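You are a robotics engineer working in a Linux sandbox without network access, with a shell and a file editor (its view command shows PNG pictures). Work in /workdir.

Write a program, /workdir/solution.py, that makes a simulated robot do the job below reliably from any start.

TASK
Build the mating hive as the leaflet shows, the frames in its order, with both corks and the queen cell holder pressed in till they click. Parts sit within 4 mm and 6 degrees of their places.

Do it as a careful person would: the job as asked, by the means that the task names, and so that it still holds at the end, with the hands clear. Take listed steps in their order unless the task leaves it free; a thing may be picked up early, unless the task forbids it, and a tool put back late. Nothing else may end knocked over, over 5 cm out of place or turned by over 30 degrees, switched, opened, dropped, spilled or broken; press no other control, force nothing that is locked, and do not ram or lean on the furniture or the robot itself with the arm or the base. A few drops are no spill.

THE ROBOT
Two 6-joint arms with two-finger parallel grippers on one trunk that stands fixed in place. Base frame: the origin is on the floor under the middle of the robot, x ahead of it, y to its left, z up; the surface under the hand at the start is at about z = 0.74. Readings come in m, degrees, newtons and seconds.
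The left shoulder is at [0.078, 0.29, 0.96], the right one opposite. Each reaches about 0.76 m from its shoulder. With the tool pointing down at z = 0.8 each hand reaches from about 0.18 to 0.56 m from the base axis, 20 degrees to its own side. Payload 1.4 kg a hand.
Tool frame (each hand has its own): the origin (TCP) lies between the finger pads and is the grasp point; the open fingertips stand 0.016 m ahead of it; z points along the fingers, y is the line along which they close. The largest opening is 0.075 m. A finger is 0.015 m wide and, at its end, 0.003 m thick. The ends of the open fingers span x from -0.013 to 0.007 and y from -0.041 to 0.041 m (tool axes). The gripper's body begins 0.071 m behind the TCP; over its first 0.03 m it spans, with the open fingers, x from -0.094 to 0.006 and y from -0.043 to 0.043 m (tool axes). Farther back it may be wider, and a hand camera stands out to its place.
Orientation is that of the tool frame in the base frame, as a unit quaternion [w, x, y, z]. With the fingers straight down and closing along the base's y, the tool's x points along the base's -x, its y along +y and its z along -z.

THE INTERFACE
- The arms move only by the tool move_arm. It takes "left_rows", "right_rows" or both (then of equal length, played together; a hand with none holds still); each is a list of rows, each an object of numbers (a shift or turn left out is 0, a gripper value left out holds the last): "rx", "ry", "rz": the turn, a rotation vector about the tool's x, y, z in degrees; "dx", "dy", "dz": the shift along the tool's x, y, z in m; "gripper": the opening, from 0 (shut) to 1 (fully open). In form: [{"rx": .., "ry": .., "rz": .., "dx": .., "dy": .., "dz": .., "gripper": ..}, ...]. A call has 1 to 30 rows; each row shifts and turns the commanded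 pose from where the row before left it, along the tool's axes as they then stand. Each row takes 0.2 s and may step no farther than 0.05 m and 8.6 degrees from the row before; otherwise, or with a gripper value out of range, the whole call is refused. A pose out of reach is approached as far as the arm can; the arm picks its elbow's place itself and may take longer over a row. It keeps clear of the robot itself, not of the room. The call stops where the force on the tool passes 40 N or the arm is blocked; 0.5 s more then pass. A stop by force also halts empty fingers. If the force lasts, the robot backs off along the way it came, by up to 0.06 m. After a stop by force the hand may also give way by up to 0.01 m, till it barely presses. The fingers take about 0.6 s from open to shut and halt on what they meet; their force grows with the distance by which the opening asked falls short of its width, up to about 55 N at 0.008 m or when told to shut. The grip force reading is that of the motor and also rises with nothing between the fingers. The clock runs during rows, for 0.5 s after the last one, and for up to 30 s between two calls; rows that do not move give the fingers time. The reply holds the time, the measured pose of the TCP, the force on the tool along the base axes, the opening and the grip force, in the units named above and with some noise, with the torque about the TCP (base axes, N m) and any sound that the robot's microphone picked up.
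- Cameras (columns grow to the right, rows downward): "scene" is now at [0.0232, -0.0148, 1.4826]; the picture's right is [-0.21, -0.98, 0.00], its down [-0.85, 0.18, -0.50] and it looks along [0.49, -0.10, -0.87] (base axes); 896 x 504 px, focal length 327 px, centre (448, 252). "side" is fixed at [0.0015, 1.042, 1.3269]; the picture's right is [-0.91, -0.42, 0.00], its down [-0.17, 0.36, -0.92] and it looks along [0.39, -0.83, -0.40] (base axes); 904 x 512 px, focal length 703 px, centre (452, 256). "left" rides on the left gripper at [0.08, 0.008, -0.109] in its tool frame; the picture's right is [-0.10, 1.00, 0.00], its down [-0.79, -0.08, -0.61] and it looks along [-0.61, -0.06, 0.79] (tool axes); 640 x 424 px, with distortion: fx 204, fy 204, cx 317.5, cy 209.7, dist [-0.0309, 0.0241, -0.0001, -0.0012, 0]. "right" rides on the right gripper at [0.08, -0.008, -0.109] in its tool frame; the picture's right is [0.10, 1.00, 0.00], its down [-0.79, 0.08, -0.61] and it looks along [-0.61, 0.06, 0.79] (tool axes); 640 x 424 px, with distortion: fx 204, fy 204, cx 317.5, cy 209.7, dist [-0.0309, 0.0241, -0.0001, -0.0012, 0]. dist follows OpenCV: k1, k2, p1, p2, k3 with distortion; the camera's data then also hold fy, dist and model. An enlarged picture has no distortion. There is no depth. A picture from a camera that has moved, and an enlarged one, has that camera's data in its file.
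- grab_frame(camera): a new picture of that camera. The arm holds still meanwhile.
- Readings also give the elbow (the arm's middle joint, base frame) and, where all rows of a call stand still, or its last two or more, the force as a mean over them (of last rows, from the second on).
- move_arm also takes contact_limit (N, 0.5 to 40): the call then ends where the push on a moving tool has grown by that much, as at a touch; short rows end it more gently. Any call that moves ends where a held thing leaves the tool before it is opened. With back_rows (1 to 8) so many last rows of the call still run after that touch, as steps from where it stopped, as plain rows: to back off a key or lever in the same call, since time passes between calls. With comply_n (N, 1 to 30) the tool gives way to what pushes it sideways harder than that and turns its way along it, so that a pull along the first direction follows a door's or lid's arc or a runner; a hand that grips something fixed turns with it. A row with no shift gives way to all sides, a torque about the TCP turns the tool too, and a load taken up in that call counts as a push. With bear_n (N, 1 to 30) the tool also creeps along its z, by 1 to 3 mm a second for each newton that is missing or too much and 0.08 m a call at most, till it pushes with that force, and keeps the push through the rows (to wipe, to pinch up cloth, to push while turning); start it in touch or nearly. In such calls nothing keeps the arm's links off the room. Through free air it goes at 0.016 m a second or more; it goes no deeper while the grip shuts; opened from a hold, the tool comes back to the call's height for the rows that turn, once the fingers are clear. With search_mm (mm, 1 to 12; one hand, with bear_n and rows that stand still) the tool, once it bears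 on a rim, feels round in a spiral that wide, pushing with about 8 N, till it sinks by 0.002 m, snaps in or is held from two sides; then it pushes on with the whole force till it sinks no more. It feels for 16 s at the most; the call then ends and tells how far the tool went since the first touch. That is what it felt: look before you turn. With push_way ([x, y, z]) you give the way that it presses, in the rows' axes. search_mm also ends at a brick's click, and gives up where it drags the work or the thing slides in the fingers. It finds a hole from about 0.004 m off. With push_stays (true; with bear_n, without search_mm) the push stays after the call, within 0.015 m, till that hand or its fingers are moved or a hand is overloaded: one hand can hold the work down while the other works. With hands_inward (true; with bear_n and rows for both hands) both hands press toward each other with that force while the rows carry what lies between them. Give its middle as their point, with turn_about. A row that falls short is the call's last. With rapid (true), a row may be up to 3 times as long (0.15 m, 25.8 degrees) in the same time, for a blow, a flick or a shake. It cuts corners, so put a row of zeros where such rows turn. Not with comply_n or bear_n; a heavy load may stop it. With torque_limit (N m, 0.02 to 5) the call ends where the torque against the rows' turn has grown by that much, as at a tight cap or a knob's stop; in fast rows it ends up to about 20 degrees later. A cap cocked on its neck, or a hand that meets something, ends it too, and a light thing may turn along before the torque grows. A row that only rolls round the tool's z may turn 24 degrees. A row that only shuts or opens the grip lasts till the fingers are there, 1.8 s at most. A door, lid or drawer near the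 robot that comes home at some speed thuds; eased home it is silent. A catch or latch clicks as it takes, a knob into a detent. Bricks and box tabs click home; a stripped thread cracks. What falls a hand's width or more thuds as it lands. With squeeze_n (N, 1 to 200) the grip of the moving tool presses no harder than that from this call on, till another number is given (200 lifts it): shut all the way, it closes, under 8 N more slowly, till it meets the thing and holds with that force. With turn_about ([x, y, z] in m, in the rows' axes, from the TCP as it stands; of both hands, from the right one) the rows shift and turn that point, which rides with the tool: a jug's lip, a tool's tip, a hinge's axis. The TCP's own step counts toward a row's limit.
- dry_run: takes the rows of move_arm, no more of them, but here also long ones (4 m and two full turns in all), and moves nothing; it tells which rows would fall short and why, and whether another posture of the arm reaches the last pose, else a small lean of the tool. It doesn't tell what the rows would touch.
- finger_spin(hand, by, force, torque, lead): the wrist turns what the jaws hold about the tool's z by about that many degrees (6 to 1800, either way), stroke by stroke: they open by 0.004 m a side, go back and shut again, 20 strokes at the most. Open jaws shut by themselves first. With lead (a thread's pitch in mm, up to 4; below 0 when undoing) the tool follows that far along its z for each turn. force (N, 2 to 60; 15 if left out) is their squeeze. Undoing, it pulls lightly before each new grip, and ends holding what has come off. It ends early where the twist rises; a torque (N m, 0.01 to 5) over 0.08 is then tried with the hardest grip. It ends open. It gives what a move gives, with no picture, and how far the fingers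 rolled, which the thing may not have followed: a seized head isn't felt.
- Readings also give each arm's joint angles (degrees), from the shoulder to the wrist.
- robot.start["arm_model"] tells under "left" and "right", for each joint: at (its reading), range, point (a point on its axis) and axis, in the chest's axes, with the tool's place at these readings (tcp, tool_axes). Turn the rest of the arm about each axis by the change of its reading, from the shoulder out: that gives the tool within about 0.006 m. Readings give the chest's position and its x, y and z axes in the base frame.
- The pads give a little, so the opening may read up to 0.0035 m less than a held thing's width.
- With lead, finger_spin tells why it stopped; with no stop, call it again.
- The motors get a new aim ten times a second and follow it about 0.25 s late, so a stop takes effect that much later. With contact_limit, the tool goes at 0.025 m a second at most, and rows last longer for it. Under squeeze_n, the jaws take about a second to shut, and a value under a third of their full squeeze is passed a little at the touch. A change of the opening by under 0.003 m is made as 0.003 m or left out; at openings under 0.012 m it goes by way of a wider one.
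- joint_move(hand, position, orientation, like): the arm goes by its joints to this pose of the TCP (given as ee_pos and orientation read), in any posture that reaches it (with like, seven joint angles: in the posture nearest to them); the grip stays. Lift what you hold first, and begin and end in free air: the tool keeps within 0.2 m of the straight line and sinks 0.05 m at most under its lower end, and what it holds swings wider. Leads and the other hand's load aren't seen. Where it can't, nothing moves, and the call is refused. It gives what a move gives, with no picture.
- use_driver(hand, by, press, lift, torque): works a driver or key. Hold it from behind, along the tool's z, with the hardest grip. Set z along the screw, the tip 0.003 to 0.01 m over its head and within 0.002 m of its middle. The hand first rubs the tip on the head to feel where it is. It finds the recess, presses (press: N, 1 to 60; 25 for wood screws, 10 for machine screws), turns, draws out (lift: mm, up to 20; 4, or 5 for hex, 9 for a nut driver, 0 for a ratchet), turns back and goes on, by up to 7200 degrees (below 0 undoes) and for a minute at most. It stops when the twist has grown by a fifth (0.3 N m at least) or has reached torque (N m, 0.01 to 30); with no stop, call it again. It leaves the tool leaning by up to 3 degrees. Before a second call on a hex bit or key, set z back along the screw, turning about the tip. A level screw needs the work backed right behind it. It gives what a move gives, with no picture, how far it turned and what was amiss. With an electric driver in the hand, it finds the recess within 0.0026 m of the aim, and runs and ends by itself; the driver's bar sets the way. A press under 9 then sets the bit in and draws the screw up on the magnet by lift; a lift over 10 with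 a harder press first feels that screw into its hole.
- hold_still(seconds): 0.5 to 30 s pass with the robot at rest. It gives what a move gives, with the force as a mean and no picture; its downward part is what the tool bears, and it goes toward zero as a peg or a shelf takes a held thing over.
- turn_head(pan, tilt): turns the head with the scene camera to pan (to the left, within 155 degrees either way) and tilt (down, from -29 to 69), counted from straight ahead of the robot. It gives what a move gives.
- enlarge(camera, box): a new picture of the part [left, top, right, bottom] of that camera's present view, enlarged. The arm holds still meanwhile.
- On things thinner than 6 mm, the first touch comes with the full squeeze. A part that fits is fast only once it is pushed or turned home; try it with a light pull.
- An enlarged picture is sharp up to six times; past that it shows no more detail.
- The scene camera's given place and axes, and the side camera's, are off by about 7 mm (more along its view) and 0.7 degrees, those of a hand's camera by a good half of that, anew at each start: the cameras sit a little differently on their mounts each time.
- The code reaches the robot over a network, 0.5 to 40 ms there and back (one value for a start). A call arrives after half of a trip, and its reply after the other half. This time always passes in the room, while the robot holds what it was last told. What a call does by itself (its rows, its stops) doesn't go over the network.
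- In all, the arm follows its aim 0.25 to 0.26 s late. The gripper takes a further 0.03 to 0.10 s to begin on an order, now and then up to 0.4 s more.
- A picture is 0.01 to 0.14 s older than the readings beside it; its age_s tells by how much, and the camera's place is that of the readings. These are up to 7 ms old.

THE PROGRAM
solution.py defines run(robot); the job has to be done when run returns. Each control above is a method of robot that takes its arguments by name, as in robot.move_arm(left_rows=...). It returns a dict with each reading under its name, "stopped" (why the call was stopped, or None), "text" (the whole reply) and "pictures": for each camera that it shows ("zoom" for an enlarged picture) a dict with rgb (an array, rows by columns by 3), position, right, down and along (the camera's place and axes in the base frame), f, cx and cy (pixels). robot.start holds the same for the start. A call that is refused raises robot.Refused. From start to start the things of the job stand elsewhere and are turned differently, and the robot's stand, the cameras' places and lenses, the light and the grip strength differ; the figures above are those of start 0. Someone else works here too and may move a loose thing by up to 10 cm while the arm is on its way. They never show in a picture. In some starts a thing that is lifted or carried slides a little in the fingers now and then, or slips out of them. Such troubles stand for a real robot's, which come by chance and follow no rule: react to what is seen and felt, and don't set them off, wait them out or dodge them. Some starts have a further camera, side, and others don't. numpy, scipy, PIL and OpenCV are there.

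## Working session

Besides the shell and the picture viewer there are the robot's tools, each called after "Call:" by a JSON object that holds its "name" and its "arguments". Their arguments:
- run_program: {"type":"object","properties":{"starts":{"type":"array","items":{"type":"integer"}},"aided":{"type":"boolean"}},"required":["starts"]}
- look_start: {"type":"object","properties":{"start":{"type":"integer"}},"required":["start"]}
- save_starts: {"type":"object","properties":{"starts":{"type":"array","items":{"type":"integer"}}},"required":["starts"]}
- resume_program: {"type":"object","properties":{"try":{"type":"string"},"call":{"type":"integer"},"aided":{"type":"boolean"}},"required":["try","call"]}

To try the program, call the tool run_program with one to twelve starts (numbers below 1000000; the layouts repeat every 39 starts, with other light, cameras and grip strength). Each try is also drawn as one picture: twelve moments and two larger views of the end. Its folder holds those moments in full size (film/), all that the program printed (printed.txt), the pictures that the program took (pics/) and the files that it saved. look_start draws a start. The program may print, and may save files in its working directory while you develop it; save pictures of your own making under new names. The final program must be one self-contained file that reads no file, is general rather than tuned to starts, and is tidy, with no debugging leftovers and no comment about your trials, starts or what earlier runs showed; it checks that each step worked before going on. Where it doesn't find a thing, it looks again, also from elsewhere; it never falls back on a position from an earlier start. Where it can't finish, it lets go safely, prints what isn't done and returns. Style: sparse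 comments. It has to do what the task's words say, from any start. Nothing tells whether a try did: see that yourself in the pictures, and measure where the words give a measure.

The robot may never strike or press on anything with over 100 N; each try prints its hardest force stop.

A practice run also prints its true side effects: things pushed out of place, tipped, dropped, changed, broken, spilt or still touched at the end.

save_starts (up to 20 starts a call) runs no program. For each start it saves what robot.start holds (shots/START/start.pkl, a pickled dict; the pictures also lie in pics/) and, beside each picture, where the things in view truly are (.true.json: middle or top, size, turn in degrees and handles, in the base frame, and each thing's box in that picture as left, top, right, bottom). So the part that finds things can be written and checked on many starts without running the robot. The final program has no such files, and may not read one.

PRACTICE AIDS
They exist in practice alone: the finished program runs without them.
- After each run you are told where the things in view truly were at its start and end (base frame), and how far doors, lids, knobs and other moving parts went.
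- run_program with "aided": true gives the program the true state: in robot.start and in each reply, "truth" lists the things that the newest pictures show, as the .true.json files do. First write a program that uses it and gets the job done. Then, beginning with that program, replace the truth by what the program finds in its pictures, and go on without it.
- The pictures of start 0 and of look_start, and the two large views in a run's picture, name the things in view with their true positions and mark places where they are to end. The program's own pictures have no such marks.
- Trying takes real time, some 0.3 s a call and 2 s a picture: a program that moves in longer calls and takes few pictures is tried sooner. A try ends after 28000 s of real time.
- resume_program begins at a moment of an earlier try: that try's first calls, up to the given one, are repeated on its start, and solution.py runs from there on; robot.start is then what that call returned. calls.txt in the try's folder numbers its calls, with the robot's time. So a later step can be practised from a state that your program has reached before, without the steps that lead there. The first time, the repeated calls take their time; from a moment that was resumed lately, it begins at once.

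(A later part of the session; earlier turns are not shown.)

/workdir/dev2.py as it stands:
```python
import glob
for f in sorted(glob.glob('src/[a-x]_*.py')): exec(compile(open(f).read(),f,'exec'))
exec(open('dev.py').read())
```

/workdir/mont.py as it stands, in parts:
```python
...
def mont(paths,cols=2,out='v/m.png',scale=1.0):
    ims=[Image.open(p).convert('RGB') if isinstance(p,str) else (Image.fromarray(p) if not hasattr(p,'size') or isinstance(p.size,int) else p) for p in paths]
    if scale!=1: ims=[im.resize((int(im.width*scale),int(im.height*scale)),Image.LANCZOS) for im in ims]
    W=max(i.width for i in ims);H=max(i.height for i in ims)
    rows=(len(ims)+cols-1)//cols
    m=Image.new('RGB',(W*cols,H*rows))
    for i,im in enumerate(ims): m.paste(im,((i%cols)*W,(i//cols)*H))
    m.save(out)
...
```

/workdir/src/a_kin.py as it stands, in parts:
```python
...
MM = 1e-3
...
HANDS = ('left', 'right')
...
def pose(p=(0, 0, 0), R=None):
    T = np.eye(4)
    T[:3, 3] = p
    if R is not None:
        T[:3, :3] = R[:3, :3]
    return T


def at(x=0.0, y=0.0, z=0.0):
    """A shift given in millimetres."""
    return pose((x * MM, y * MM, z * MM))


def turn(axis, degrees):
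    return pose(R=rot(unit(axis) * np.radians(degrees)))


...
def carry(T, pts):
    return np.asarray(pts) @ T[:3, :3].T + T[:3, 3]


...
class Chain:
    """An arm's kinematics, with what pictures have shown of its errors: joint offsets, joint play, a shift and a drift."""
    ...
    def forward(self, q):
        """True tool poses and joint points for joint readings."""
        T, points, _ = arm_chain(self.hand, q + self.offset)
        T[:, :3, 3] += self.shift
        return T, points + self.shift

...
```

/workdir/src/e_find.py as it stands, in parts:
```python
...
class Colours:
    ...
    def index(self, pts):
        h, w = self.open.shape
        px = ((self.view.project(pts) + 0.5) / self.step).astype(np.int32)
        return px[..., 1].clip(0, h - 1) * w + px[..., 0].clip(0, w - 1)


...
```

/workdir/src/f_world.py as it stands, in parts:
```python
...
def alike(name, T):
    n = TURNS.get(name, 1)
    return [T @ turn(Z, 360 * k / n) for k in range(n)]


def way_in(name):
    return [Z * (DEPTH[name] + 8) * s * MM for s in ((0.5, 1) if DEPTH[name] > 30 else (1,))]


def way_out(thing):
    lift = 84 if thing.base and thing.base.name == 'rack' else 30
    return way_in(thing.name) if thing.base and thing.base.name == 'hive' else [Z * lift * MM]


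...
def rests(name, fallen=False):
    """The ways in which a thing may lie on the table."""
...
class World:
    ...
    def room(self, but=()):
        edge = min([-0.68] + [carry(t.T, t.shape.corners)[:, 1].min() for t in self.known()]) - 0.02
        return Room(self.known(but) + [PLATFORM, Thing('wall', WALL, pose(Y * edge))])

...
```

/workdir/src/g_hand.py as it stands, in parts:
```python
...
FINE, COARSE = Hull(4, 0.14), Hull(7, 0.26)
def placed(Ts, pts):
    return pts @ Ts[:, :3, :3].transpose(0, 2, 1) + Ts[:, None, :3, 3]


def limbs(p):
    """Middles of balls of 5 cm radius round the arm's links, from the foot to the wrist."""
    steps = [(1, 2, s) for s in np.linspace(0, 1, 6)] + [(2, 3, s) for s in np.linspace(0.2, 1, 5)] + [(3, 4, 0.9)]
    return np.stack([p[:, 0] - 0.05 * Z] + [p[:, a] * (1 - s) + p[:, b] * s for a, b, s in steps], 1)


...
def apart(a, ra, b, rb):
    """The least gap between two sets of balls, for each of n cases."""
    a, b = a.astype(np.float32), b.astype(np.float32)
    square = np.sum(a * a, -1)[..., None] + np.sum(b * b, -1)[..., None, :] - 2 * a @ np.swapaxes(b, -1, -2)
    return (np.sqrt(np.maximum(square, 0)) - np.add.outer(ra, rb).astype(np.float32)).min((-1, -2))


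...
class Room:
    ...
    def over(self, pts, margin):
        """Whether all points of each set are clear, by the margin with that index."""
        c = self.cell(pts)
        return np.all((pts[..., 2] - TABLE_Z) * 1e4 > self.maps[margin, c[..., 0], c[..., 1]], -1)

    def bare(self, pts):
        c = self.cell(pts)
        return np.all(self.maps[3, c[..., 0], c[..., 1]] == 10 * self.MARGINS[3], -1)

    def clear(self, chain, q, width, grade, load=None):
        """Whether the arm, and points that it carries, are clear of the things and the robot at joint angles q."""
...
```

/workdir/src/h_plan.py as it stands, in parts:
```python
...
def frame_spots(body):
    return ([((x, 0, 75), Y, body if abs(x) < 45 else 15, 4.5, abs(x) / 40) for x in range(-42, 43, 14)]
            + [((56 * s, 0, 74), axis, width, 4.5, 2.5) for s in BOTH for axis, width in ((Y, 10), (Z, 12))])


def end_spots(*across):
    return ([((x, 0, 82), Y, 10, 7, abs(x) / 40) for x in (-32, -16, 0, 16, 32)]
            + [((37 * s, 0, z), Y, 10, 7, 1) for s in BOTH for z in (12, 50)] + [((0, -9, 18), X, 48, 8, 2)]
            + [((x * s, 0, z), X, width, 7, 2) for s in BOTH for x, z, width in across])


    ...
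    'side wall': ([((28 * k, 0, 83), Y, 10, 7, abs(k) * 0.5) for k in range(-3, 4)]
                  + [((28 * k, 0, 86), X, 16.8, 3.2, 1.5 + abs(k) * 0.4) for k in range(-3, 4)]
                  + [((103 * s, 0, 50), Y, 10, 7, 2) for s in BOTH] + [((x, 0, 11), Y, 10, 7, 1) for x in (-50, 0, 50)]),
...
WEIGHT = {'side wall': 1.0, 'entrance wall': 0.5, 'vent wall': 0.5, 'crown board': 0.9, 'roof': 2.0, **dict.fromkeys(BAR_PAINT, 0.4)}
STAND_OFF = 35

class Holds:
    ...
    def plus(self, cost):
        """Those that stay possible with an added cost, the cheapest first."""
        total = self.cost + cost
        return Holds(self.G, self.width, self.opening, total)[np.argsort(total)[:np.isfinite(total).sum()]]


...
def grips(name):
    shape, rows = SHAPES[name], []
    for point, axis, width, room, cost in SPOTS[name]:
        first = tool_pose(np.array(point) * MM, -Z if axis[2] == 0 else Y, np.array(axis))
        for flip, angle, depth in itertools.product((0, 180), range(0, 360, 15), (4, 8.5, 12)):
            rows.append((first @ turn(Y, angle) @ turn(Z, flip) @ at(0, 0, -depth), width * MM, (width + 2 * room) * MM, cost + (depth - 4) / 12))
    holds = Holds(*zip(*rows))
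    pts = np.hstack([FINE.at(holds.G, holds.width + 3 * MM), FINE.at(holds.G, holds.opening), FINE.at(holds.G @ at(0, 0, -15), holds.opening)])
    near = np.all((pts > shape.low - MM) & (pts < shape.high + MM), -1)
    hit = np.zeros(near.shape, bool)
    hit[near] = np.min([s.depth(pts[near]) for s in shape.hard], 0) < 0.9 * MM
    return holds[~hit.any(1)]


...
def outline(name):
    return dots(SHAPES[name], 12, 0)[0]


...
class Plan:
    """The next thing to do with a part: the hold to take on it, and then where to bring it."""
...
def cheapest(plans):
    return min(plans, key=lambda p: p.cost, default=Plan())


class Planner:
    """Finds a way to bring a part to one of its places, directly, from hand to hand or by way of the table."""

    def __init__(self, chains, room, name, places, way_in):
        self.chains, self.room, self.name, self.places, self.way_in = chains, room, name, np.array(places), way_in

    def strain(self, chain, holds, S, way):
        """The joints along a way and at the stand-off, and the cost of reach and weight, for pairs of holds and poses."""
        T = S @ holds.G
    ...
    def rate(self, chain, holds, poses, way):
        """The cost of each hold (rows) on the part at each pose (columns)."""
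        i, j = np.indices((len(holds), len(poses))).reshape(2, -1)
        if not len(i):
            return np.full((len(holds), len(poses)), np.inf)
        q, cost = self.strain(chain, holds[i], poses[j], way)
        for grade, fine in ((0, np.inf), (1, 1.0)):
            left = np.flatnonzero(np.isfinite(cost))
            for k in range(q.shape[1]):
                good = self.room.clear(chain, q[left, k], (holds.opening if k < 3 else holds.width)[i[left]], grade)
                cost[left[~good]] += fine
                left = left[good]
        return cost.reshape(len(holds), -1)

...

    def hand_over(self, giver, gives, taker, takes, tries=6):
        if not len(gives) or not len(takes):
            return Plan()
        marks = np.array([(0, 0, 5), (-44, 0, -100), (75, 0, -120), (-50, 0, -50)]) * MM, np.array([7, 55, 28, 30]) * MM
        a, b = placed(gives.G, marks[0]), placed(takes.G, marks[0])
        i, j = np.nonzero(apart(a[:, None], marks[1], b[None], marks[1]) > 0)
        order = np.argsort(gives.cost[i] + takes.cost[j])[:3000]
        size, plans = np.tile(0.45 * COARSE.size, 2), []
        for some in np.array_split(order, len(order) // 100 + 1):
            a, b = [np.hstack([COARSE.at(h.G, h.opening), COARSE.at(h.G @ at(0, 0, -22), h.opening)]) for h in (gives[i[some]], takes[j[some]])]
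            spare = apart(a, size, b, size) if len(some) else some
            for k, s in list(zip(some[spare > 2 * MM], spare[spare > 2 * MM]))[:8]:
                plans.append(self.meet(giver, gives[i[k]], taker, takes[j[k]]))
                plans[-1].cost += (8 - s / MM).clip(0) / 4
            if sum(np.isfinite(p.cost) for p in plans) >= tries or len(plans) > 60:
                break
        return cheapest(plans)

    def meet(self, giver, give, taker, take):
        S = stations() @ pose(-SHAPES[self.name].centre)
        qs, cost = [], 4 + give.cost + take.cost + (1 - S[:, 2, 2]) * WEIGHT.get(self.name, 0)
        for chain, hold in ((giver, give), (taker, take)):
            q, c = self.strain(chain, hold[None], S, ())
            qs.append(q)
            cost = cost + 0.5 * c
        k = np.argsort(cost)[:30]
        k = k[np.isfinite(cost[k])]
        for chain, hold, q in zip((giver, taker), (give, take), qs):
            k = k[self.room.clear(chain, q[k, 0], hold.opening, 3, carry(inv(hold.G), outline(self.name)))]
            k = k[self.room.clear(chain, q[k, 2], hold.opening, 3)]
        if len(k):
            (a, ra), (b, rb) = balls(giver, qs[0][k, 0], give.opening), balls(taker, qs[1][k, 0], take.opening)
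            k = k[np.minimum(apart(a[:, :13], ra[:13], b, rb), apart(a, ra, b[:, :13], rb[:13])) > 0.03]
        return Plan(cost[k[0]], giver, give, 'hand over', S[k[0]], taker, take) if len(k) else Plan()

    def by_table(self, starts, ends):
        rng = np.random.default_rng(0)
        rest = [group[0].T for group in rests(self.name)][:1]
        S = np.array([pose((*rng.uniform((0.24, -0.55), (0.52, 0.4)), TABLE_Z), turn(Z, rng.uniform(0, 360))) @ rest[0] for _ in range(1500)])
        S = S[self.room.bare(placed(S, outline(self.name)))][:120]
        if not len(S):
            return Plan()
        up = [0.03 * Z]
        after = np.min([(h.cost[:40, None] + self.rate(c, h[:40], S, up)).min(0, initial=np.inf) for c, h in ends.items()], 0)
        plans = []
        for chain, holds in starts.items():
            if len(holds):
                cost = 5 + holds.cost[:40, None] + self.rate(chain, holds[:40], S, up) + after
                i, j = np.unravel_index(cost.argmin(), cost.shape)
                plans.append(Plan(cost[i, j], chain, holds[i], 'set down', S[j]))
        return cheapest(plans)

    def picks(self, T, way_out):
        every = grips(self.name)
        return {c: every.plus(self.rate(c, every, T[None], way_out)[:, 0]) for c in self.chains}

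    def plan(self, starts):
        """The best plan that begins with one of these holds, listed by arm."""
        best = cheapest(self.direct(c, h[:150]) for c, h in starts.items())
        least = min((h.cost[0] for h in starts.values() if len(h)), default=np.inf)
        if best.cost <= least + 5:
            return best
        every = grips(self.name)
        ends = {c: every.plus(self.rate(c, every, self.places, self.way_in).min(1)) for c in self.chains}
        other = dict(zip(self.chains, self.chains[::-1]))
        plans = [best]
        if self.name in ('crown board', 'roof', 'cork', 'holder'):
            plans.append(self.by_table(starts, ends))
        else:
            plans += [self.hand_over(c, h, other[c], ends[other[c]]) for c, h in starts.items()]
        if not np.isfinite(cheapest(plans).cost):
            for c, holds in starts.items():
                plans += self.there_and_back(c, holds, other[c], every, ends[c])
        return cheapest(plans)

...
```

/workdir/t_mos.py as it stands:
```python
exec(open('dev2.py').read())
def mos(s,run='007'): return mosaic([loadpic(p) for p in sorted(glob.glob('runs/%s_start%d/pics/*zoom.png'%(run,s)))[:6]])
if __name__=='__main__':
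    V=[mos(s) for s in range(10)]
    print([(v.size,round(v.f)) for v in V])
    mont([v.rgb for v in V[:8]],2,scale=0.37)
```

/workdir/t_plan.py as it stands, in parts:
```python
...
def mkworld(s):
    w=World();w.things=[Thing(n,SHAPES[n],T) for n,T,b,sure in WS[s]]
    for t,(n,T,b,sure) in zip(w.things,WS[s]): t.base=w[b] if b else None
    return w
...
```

```bash
cd /workdir && cat > t_dbg.py <<'EOF'
exec(open('t_plan.py').read().split('if __name__')[0])
from collections import Counter
def why(pl,c,holds,S,way):
    n=len(holds);q,cost=pl.strain(c,holds,np.tile(S,(n,1,1)),way);left=np.flatnonzero(np.isfinite(cost));out=['n',n,'ik',len(left)]
    for k in range(q.shape[1]):
        wd=(holds.opening if k<3 else holds.width)[left]
        T,pts=c.forward(q[left,k]);gr=np.array(pl.room.GRADES)[np.zeros(len(T),int)]
        a=pl.room.over(FINE.at(T,wd),gr[:,(FINE.pts[:,2]<-0.008).astype(int)]);b=pl.room.over(limbs(pts)[:,5:],4)
        good=pl.room.clear(c,q[left,k],wd,0);out.append('k%d:hand%d,arm%d,all%d'%(k,a.sum(),b.sum(),good.sum()));left=left[good]
    return ' '.join(map(str,out))
if __name__=='__main__':
  for n in SPOTS:
    g=grips(n);print(n,len(g),dict(Counter('xyz'[np.abs(G[:3,1]).argmax()] for G in g.G)))
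  chains=[Chain(h) for h in HANDS]
  for s,name in ((0,'side wall'),(0,'honey frame'),(3,'vent slide'),(3,'entrance slide'),(3,'cork'),(3,'holder')):
    w=mkworld(s);part=w[name];pl=Planner(chains,w.room([part]),name,[np.eye(4)],way_in(name));print(s,name,part.centre,carry(part.T,part.shape.corners)[:,2].min().round(4),part.T[2,:3])
    for c in chains: print('  ',why(pl,c,grips(name),part.T,way_out(part)))
EOF
python3 t_dbg.py
```

```text
side wall 808 {'y': 780, 'x': 28}
entrance wall 720 {'y': 716, 'x': 4}
vent wall 748 {'y': 716, 'x': 32}
entrance slide 1282 {'x': 608, 'z': 172, 'y': 502}
vent slide 1282 {'x': 608, 'z': 172, 'y': 502}
feeder 928 {'y': 792, 'z': 136}
honey frame 278 {'y': 154, 'z': 124}
dark frame 278 {'y': 154, 'z': 124}
wax frame 866 {'y': 742, 'z': 124}
dummy 886 {'y': 742, 'z': 144}
crown board 624 {'x': 344, 'y': 280}
cork 1008 {'x': 432, 'y': 432, 'z': 144}
holder 864 {'x': 432, 'y': 432}
roof 216 {'y': 216}
0 side wall [0.62 0.16 0.79] 0.748 [0. 0. 1.]
   n 808 ik 0 k0:hand0,arm0,all0 k1:hand0,arm0,all0 k2:hand0,arm0,all0 k3:hand0,arm0,all0
   n 808 ik 0 k0:hand0,arm0,all0 k1:hand0,arm0,all0 k2:hand0,arm0,all0 k3:hand0,arm0,all0
0 honey frame [0.4  0.27 0.79] 0.752 [-0. -0.  1.]
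   n 278 ik 30 k0:hand26,arm30,all26 k1:hand26,arm26,all26 k2:hand26,arm26,all26 k3:hand26,arm26,all26
   n 278 ik 54 k0:hand0,arm9,all0 k1:hand0,arm0,all0 k2:hand0,arm0,all0 k3:hand0,arm0,all0
3 vent slide [ 0.21 -0.26  0.74] 0.7399 [-0.01  0.94  0.35]
   n 1282 ik 96 k0:hand0,arm64,all0 k1:hand0,arm0,all0 k2:hand0,arm0,all0 k3:hand0,arm0,all0
   n 1282 ik 360 k0:hand0,arm141,all0 k1:hand0,arm0,all0 k2:hand0,arm0,all0 k3:hand0,arm0,all0
3 entrance slide [ 0.34 -0.1   0.75] 0.741 [-0.03  0.93  0.36]
   n 1282 ik 104 k0:hand22,arm69,all22 k1:hand19,arm22,all19 k2:hand19,arm19,all19 k3:hand19,arm19,all19
   n 1282 ik 153 k0:hand26,arm94,all26 k1:hand23,arm26,all23 k2:hand23,arm23,all23 k3:hand23,arm23,all23
3 cork [ 0.57 -0.08  0.75] 0.74 [-0.  0.  1.]
   n 1008 ik 73 k0:hand0,arm11,all0 k1:hand0,arm0,all0 k2:hand0,arm0,all0 k3:hand0,arm0,all0
   n 1008 ik 77 k0:hand11,arm41,all11 k1:hand10,arm11,all10 k2:hand9,arm10,all9 k3:hand9,arm9,all9
3 holder [ 0.2  -0.42  0.75] 0.7396 [ 1.   -0.01  0.08]
   n 864 ik 54 k0:hand0,arm0,all0 k1:hand0,arm0,all0 k2:hand0,arm0,all0 k3:hand0,arm0,all0
   n 864 ik 204 k0:hand0,arm74,all0 k1:hand0,arm0,all0 k2:hand0,arm0,all0 k3:hand0,arm0,all0
```

```bash
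cd /workdir && python3 - <<'EOF'
s=open('src/h_plan.py').read()
s=s.replace("((x, 0, 75), Y, body if abs(x) < 45 else 15, 4.5, abs(x) / 40) for x in range(-42, 43, 14)]","((x, 0, z), Y, body, 4.5, abs(x) / 60 + (z - 74) / 6) for x in range(-42, 43, 14) for z in (74, 77.5)]")
s=s.replace("((28 * k, 0, 86), X, 16.8, 3.2, 1.5 + abs(k) * 0.4) for k in range(-3, 4)]","((28 * k, 0, z), X, 16.8, 3.2, 1.5 + abs(k) * 0.4 + (z - 86) / 6) for k in range(-3, 4) for z in (86, 88.5)]")
s=s.replace('''        for flip, angle, depth in itertools.product((0, 180), range(0, 360, 15), (4, 8.5, 12)):
            rows.append((first @ turn(Y, angle) @ turn(Z, flip) @ at(0, 0, -depth), width * MM, (width + 2 * room) * MM, cost + (depth - 4) / 12))
''','''        manners = [(4, room, 0), (8.5, room, 0.4), (12, room, 0.7)] + [(13.5, 3.5, 2)] * (name in SMALL)
        for flip, angle, (depth, room, fine) in itertools.product((0, 180), range(0, 360, 15), manners):
            rows.append((first @ turn(Y, angle) @ turn(Z, flip) @ at(0, 0, -depth), width * MM, (width + 2 * room) * MM, cost + fine))
''')
s=s.replace("STAND_OFF = 35","SMALL = ('entrance slide', 'vent slide', 'cork', 'holder')\nSTAND_OFF = 35")
open('src/h_plan.py','w').write(s)
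EOF
(python3 t_plan.py 0,1,2,3,4 > v/p1.txt &  python3 t_plan.py 5,6,7,8,9 > v/p2.txt; wait); cat v/p1.txt v/p2.txt | sed 's/np.int64//g' | grep -E "==|NONE|hand over.*hand over|side wall|roof"
```

```text
== start 0 [ 0.54 -0.13]
side wall      L(-84,-2,92)x hand over 12.4 > R(56,4,87)x place 1.0 t75 r57 1.4s
side wall      L(0,-3,90)x place 4.5 t59 r28 0.1s
vent wall      NONE > picks [127, 0] ends [(11), (14)] 1.2s
entrance wall  NONE > picks [119, 0] ends [(0), (25)] 0.4s
entrance slide R(0,-3,51)x hand over 11.1 > L(4,0,8)y hand over 5.1 > R(0,-11,54)x place 0.2 t14 r13 1.5s
dummy          R(10,0,73)y hand over 17.0 > L(-25,0,77)y hand over 7.0 > R(15,0,78)y place 0.3 t14 r17 1.1s
roof           R(0,0,62)y place 2.3 t29 r10 0.5s
== start 1 [ 0.44 -0.18]
side wall      R(28,-2,92)x place 3.7 t30 r41 0.1s
side wall      L(0,0,83)y place 2.5 t45 r29 0.1s
entrance wall  R(31,0,78)y hand over 16.3 > L(-16,0,82)y hand over 8.1 > R(16,0,82)y place 1.3 t15 r25 0.8s
dark frame     L(0,0,78)y hand over 16.3 > R(42,0,74)y hand over 8.5 > L(-3,0,80)y place 1.7 t59 r38 1.1s
wax frame      NONE > picks [149, 0] ends [(0), (266)] 0.2s
holder         NONE > picks [0, 4] ends [(72), (192)] 0.6s
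roof           R(0,0,62)y place 1.3 t30 r21 0.1s
== start 2 [ 0.49 -0.14]
side wall      L(-84,-1,92)x hand over 11.9 > R(56,-2,92)x place 0.4 t30 r35 0.5s
side wall      L(-28,-3,91)x place 4.3 t45 r18 0.1s
entrance wall  R(29,0,79)y hand over 17.0 > L(-16,0,82)y hand over 8.1 > R(16,0,82)y place 1.3 t15 r18 1.7s
cork           NONE > picks [0, 0] ends [(96), (192)] 0.2s
cork           NONE > picks [0, 0] ends [(36), (192)] 0.3s
roof           R(0,0,62)y place 1.9 t45 r22 0.0s
== start 3 [ 0.45 -0.15]
side wall      R(0,0,83)y place 2.5 t45 r14 0.1s
side wall      L(0,0,83)y place 2.7 t45 r45 0.1s
entrance wall  R(31,0,78)y hand over 16.3 > L(-16,0,82)y hand over 8.1 > R(16,0,82)y place 1.3 t15 r24 1.0s
vent slide     NONE > picks [0, 0] ends [(4), (0)] 0.1s
entrance slide NONE > picks [0, 0] ends [(0), (15)] 0.1s
wax frame      NONE > picks [117, 0] ends [(0), (254)] 0.2s
dummy          NONE > picks [137, 0] ends [(0), (154)] 0.2s
cork           NONE > picks [0, 0] ends [(108), (192)] 0.3s
holder         NONE > picks [0, 0] ends [(72), (204)] 0.3s
roof           R(0,0,62)y place 0.8 t15 r16 0.1s
== start 4 [ 0.44 -0.25]
side wall      R(0,-2,92)x place 3.3 t30 r42 0.1s
side wall      R(-2,0,80)y place 0.5 t30 r16 0.1s
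entrance wall  R(31,0,78)y hand over 16.3 > L(-16,0,82)y hand over 8.1 > R(16,0,82)y place 1.3 t15 r24 0.7s
entrance slide NONE > picks [0, 1] ends [(0), (9)] 0.1s
dark frame     NONE > picks [45, 0] ends [(0), (90)] 0.1s
roof           R(0,0,62)y place 2.6 t45 r12 0.0s
== start 5 [ 0.49 -0.28]
side wall      R(0,-3,91)x place 3.9 t45 r65 1.3s
side wall      R(0,-3,91)x place 4.2 t45 r52 0.1s
entrance wall  R(30,0,79)y hand over 16.7 > L(-16,0,82)y hand over 8.2 > R(16,0,82)y place 1.3 t14 r14 1.7s
entrance slide R(0,5,57)x hand over 13.9 > L(4,0,8)y hand over 5.4 > R(0,-11,50)x place 1.0 t0 r18 1.2s
cork           NONE > picks [0, 0] ends [(0), (192)] 0.3s
roof           NONE > picks [0, 0] ends [(14), (112)] 0.4s
== start 6 [ 0.57 -0.19]
side wall      R(84,-3,91)x place 8.7 t45 r57 0.5s
side wall      L(-56,-3,90)x place 6.5 t59 r12 0.1s
vent wall      NONE > picks [0, 0] ends [(4), (14)] 0.1s
entrance wall  NONE > picks [13, 2] ends [(0), (19)] 0.2s
entrance slide NONE > picks [0, 92] ends [(0), (0)] 0.1s
holder         NONE > picks [0, 0] ends [(24), (96)] 0.2s
roof           NONE > picks [0, 0] ends [(6), (0)] 0.0s
== start 7 [ 0.49 -0.15]
side wall      R(28,-3,90)x place 5.9 t59 r63 0.1s
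side wall      L(0,4,87)x place 4.0 t75 r28 0.1s
vent wall      L(17,0,78)y hand over 16.4 > R(-16,0,82)y hand over 8.4 > L(18,0,85)y place 1.5 t30 r18 0.5s
entrance wall  R(19,0,85)y hand over 17.4 > L(-16,0,82)y hand over 8.1 > R(16,0,82)y place 1.3 t15 r18 0.9s
vent slide     NONE > picks [0, 1] ends [(8), (0)] 0.1s
wax frame      NONE > picks [165, 0] ends [(0), (216)] 0.2s
roof           R(0,0,62)y place 1.3 t30 r21 0.1s
== start 8 [ 0.44 -0.14]
side wall      R(56,-3,91)x place 4.7 t45 r65 0.1s
side wall      L(0,0,83)y place 2.5 t45 r48 0.1s
entrance wall  R(30,0,79)y hand over 17.3 > L(-16,0,82)y hand over 8.1 > R(16,0,82)y place 1.3 t15 r24 1.0s
entrance slide NONE > picks [0, 0] ends [(0), (11)] 0.1s
honey frame    L(0,0,78)y hand over 15.3 > R(39,0,77)y hand over 8.0 > L(-2,0,81)y place 1.2 t30 r16 1.1s
dark frame     L(0,0,78)y hand over 15.7 > R(39,0,77)y hand over 8.4 > L(-3,0,80)y place 1.5 t45 r40 1.0s
dummy          NONE > picks [168, 0] ends [(0), (158)] 0.2s
roof           R(0,0,62)y place 0.8 t15 r16 0.1s
== start 9 [ 0.6  -0.19]
side wall      L(0,0,83)y hand over 11.1 > R(56,4,87)x place 1.0 t75 r61 0.2s
side wall      L(-84,-3,91)x hand over 12.4 > R(56,-2,92)x place 0.4 t30 r37 0.2s
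entrance wall  NONE > picks [49, 0] ends [(0), (19)] 0.1s
vent slide     NONE > picks [17, 28] ends [(0), (0)] 0.1s
entrance slide R(0,-4,54)x hand over 13.9 > L(-2,0,12)y hand over 8.0 > R(-3,-14,54)z place 2.2 t90 r20 1.0s
roof           NONE > picks [0, 0] ends [(0), (0)] 0.0s
```

```bash
cd /workdir && cat > t_dbg2.py <<'EOF'
exec(open('t_dbg.py').read().split('\nif __name__')[0])
def upto(s,k):
    w=mkworld(s);hive=w['hive']
    for i,(name,P) in enumerate(STEPS):
        part=[t for t in w.things if t.name==name and t.base is not hive][0]
        if i==k: return w,part,Planner(chains,w.room([part]),name,alike(name,hive.T@P),way_in(name))
        part.T=hive.T@P;part.base=hive
def sig(H):
    c=Counter()
    for G,cost in zip(H.G,H.cost):
        p=carry(G,[0,0,0.008])*1e3;tilt=np.degrees(np.arctan2(G[0,2],-G[2,2]));key=(int(round(p[0]/14)*14),int(round(tilt)),'cam+' if G[:3,0]@np.cross(G[:3,2],Y)>0 else 'cam-')
        c[key]=min(c.get(key,99),cost)
    return ' '.join('%d/%d%s:%.1f'%(k[0],k[1],k[2][-1],v) for k,v in sorted(c.items()))
chains=[Chain(h) for h in HANDS]
if __name__=='__main__':
    w,part,pl=upto(1,12);st=pl.picks(part.T,way_out(part));L,R=chains
    ev=grips(part.name);en=ev.plus(pl.rate(R,ev,pl.places[:1],pl.way_in).min(1))
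    print(sig(st[L]));print(sig(en))
    en=ev.plus(pl.rate(R,ev,pl.places,pl.way_in).min(1));g=st[L]
    size=np.tile(0.45*COARSE.size,2);f=lambda h:np.hstack([COARSE.at(h.G,h.opening),COARSE.at(h.G@at(0,0,-22),h.opening)])
    A,B=f(g),f(en);sp=np.array([apart(a[None],size,B,size) for a in A]);print((sp>0.002).sum(),sp.size)
    i,j=np.nonzero(sp>0.002);o=np.argsort(g.cost[i]+en.cost[j])
    for k in o[::max(1,len(o)//12)]: print(sig(g[[i[k]]]),sig(en[[j[k]]]),sp[i[k],j[k]].round(4),pl.meet(L,g[i[k]],R,en[j[k]]).cost)
EOF
python3 t_dbg2.py
```

```text
-42/-45+:2.6 -42/-30+:2.0 -42/-15+:2.0 -42/0+:2.5 -42/15+:4.8 -28/-45+:2.7 -28/-30+:1.0 -28/-15+:0.9 -28/0+:0.8 -28/15+:1.7 -14/-45+:2.8 -14/-30+:0.6 -14/-15+:0.4 -14/0+:0.4 -14/15+:1.1 0/-30+:0.2 0/-15+:0.1 0/0+:0.0 0/15+:0.1 14/-15+:0.5 14/0+:0.4 14/15+:0.4 28/-15+:0.9 28/0+:0.8 28/15+:0.9 28/30+:5.3 42/0+:1.3 42/15+:2.7 42/30+:5.6
-42/0-:2.1 -42/15-:2.3 -42/30-:3.0 -42/45-:4.0 -28/0-:1.8 -28/15-:1.9 -28/30-:2.0 -28/45-:2.8 -28/60-:4.3 -14/0-:1.7 -14/15-:1.5 -14/30-:1.6 -14/45-:2.4 -14/60-:3.5 0/0-:1.7 0/15-:1.1 0/30-:1.2 0/45-:2.0 0/60-:3.0 14/0-:2.9 14/15-:1.4 14/30-:1.6 14/45-:2.3 14/60-:3.2 28/0-:4.6 28/15-:1.9 28/30-:2.0 28/45-:2.7 28/60-:3.6 42/30-:3.0 42/45-:3.2 42/60-:4.0
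0 39634
```

```bash
cd /workdir && python3 - <<'EOF'
s=open('src/h_plan.py').read()
a=s.index('    def hand_over(self');b=s.index('    def meet(self')
s=s[:a]+'''    def hand_over(self, giver, gives, taker, takes, enough=5):
        marks = np.array([(0, 0, 5), (-44, 0, -100), (-44, 0, -140), (75, 0, -120), (-45, 0, -50)]) * MM, np.array([7, 48, 34, 24, 26]) * MM
        i, j = np.nonzero(apart(placed(gives.G, marks[0])[:, None], marks[1], placed(takes.G, marks[0])[None], marks[1]) > 0)
        plans = []
        for k in np.argsort(gives.cost[i] + takes.cost[j])[:1500]:
            give, take = gives[i[k]], takes[j[k]]
            for hull, share in ((COARSE, 0.15), (FINE, 0.3)):
                a, b = [hull.at([h.G, h.G @ at(0, 0, -22)], h.opening).reshape(-1, 3) for h in (give, take)]
                spare = apart(a, np.tile(share * hull.size, 2), b, np.tile(share * hull.size, 2)) / MM
                if spare < 2:
                    break
            else:
                plans.append(self.meet(giver, give, taker, take))
                plans[-1].cost += max(0, 10 - spare) / 4
                if sum(np.isfinite(p.cost) for p in plans) >= enough or len(plans) > 10 * enough:
                    break
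        return cheapest(plans)

'''+s[b:]
a=s.index('    def by_table(self');b=s.index('    def picks(self')
s=s[:a]+'''    def by_table(self, starts, ends, rest):
        rng = np.random.default_rng(0)
        S = np.array([pose((*rng.uniform((0.23, -0.55), (0.55, 0.45)), TABLE_Z), turn(Z, rng.uniform(0, 360))) @ rest for _ in range(2500)])
        S = S[self.room.bare(placed(S, outline(self.name)))]
        S = S[np.argsort(np.abs(S[:, 1, 3]) + rng.uniform(0, 0.4, len(S)))[:150]]
        up = [0.03 * Z]
        after = np.min([(h.cost[:, None] + self.rate(c, h, S, up)).min(0, initial=np.inf) for c, h in some_of(ends)], 0)
        S, after = S[np.argsort(after)[:60]], np.sort(after)[:60]
        plans = []
        for chain, holds in some_of(starts):
            cost = 5 + 2 * ('wall' in self.name) + holds.cost[:, None] + self.rate(chain, holds, S, up) + after
            if cost.size:
                i, j = np.unravel_index(cost.argmin(), cost.shape)
                plans.append(Plan(cost[i, j], chain, holds[i], 'set down', S[j]))
        return cheapest(plans)

'''+s[b:]
s=s.replace('''class Planner:''','''def some_of(holds):
    """For each arm, a mixed choice of its better holds."""
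    return [(c, h[np.argsort(h.cost + np.random.default_rng(0).uniform(0, 2, len(h)))[:40]]) for c, h in holds.items()]


class Planner:''')
s=s.replace('''        if self.name in ('crown board', 'roof', 'cork', 'holder'):
            plans.append(self.by_table(starts, ends))
        else:
            plans += [self.hand_over(c, h, other[c], ends[other[c]]) for c, h in starts.items()]
''','''        if 'slide' not in self.name:
            plans.append(self.by_table(starts, ends, rests(self.name)[0][0].T))
        if self.name not in ('crown board', 'roof', 'cork', 'holder'):
            plans += [self.hand_over(c, h, other[c], ends[other[c]]) for c, h in starts.items()]
''')
s=s.replace("+ [((0, -9, 18), X, 48, 8, 2)]","+ [((0, -11.5, z), X, 48, 5, 2) for z in (18, 30)]")
s=s.replace('''        if not len(i):
            return np.full((len(holds), len(poses)), np.inf)''','''        if not len(i):
            return np.zeros((len(holds), len(poses)))''')
open('src/h_plan.py','w').write(s)
s=open('src/g_hand.py').read()
s=s.replace("self.maps[3, c[..., 0], c[..., 1]] == 10 * self.MARGINS[3]","self.maps[2, c[..., 0], c[..., 1]] == 10 * self.MARGINS[2]")
open('src/g_hand.py','w').write(s)
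EOF
(python3 t_plan.py 0,1,2,3,4 wall,frame,dummy,feeder > v/p1.txt &  python3 t_plan.py 5,6,7,8,9 wall,frame,dummy,feeder > v/p2.txt; wait); cat v/p1.txt v/p2.txt | sed 's/np.int64//g' | grep -E "==|NONE|hand over|set down" | cut -c1-150
```

```text
== start 0 [ 0.54 -0.13]
side wall      L(-56,-3,91)x hand over 14.2 > R(28,-4,87)x place 1.0 t75 r61 1.8s
vent wall      L(2,0,79)y set down 9.3 > L(-19,0,79)y place 1.5 t45 r26 1.1s
entrance wall  L(2,0,79)y set down 7.8 > R(2,0,79)y place 0.4 t30 r41 1.0s
wax frame      L(0,0,70)y set down 6.2 > R(2,0,77)y place 1.2 t29 r43 1.7s
dummy          L(0,0,70)y set down 5.6 > R(0,0,74)y place 0.6 t14 r14 1.5s
== start 1 [ 0.44 -0.18]
entrance wall  R(-1,0,78)y set down 7.2 > R(1,0,78)y place 0.1 t15 r27 0.6s
feeder         L(-1,0,70)y set down 6.2 > R(-1,0,70)y place 1.1 t15 r23 1.3s
dark frame     L(14,0,78)y set down 7.8 > R(1,0,81)y place 1.4 t15 r25 0.6s
wax frame      L(-1,0,70)y set down 6.2 > R(1,0,70)y place 1.1 t15 r31 0.8s
== start 2 [ 0.49 -0.14]
side wall      L(1,0,79)y hand over 10.6 > R(56,4,87)x place 1.0 t75 r47 0.7s
entrance wall  L(0,0,78)y set down 7.1 > R(1,0,78)y place 0.1 t15 r21 0.5s
wax frame      L(0,0,70)y set down 6.1 > R(-1,0,70)y place 1.1 t15 r24 1.1s
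== start 3 [ 0.45 -0.15]
entrance wall  L(0,0,78)y set down 7.1 > R(1,0,78)y place 0.1 t15 r27 0.7s
wax frame      L(0,0,70)y set down 5.9 > R(-1,0,78)y place 0.9 t15 r28 0.9s
dummy          L(0,0,70)y set down 5.5 > R(0,0,74)y place 0.5 t15 r30 0.7s
== start 4 [ 0.44 -0.25]
entrance wall  L(0,0,78)y set down 7.4 > R(2,0,79)y place 0.4 t30 r48 0.6s
dark frame     L(0,0,78)y set down 7.5 > R(2,0,81)y place 1.8 t30 r50 0.6s
== start 5 [ 0.49 -0.28]
entrance wall  L(3,0,79)y set down 7.9 > R(1,0,78)y place 0.1 t14 r18 1.0s
== start 6 [ 0.57 -0.19]
vent wall      NONE > picks [0, 0] ends [(4), (14)] 0.1s
entrance wall  L(39,0,47)y set down 11.4 > R(2,0,79)y place 0.4 t30 r37 0.6s
dark frame     L(0,0,78)y set down 7.5 > R(2,0,81)y place 1.8 t29 r31 1.1s
wax frame      L(0,0,70)y set down 6.4 > R(-2,0,71)y place 1.4 t29 r41 1.5s
== start 7 [ 0.49 -0.15]
vent wall      L(0,0,78)y set down 7.4 > R(-2,0,79)y place 0.4 t30 r28 1.1s
entrance wall  L(1,0,78)y set down 7.2 > R(1,0,78)y place 0.1 t15 r22 0.5s
dark frame     L(0,0,78)y set down 7.2 > R(-1,0,81)y place 1.5 t15 r14 0.8s
wax frame      L(0,0,70)y set down 5.9 > R(-1,0,78)y place 0.9 t15 r23 0.9s
== start 8 [ 0.44 -0.14]
vent wall      L(0,0,78)y set down 7.4 > L(-2,0,79)y place 0.4 t30 r29 1.0s
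entrance wall  L(0,0,78)y set down 7.1 > R(1,0,78)y place 0.1 t15 r27 0.6s
honey frame    L(0,0,78)y set down 8.1 > R(-1,0,81)y place 2.4 t15 r19 0.8s
dark frame     L(0,0,78)y set down 7.1 > R(-1,0,81)y place 1.4 t15 r22 0.8s
wax frame      L(0,0,70)y set down 6.1 > R(-1,0,70)y place 1.1 t15 r30 0.8s
dummy          L(0,0,70)y set down 6.1 > R(-1,0,70)y place 1.1 t15 r31 0.7s
== start 9 [ 0.6  -0.19]
side wall      L(0,0,83)y hand over 11.1 > R(56,4,87)x place 1.0 t75 r61 0.6s
side wall      L(-56,-3,91)x hand over 12.6 > R(56,-4,87)x place 1.0 t75 r53 0.5s
vent wall      L(1,0,78)y set down 9.1 > R(-19,0,79)y place 1.5 t45 r15 0.8s
entrance wall  L(-35,0,85)y set down 12.4 > R(2,0,79)y place 0.4 t30 r18 0.5s
honey frame    L(1,0,81)y set down 9.7 > R(3,0,80)y place 3.2 t45 r58 0.9s
dark frame     L(0,0,78)y set down 8.6 > R(16,0,81)y place 2.4 t30 r16 0.8s
wax frame      L(-1,0,70)y set down 6.3 > R(2,0,77)y place 1.2 t30 r27 1.2s
```

```bash
cd /workdir && cat > t_tmp.py <<'EOF'
exec(open('t_mos.py').read().split('if __name__')[0])
mont([mos(s).rgb[150:950,500:2450] for s in (6,9,5,3)],2,scale=0.42)
EOF
python3 t_tmp.py
```

```text
(no output)
```

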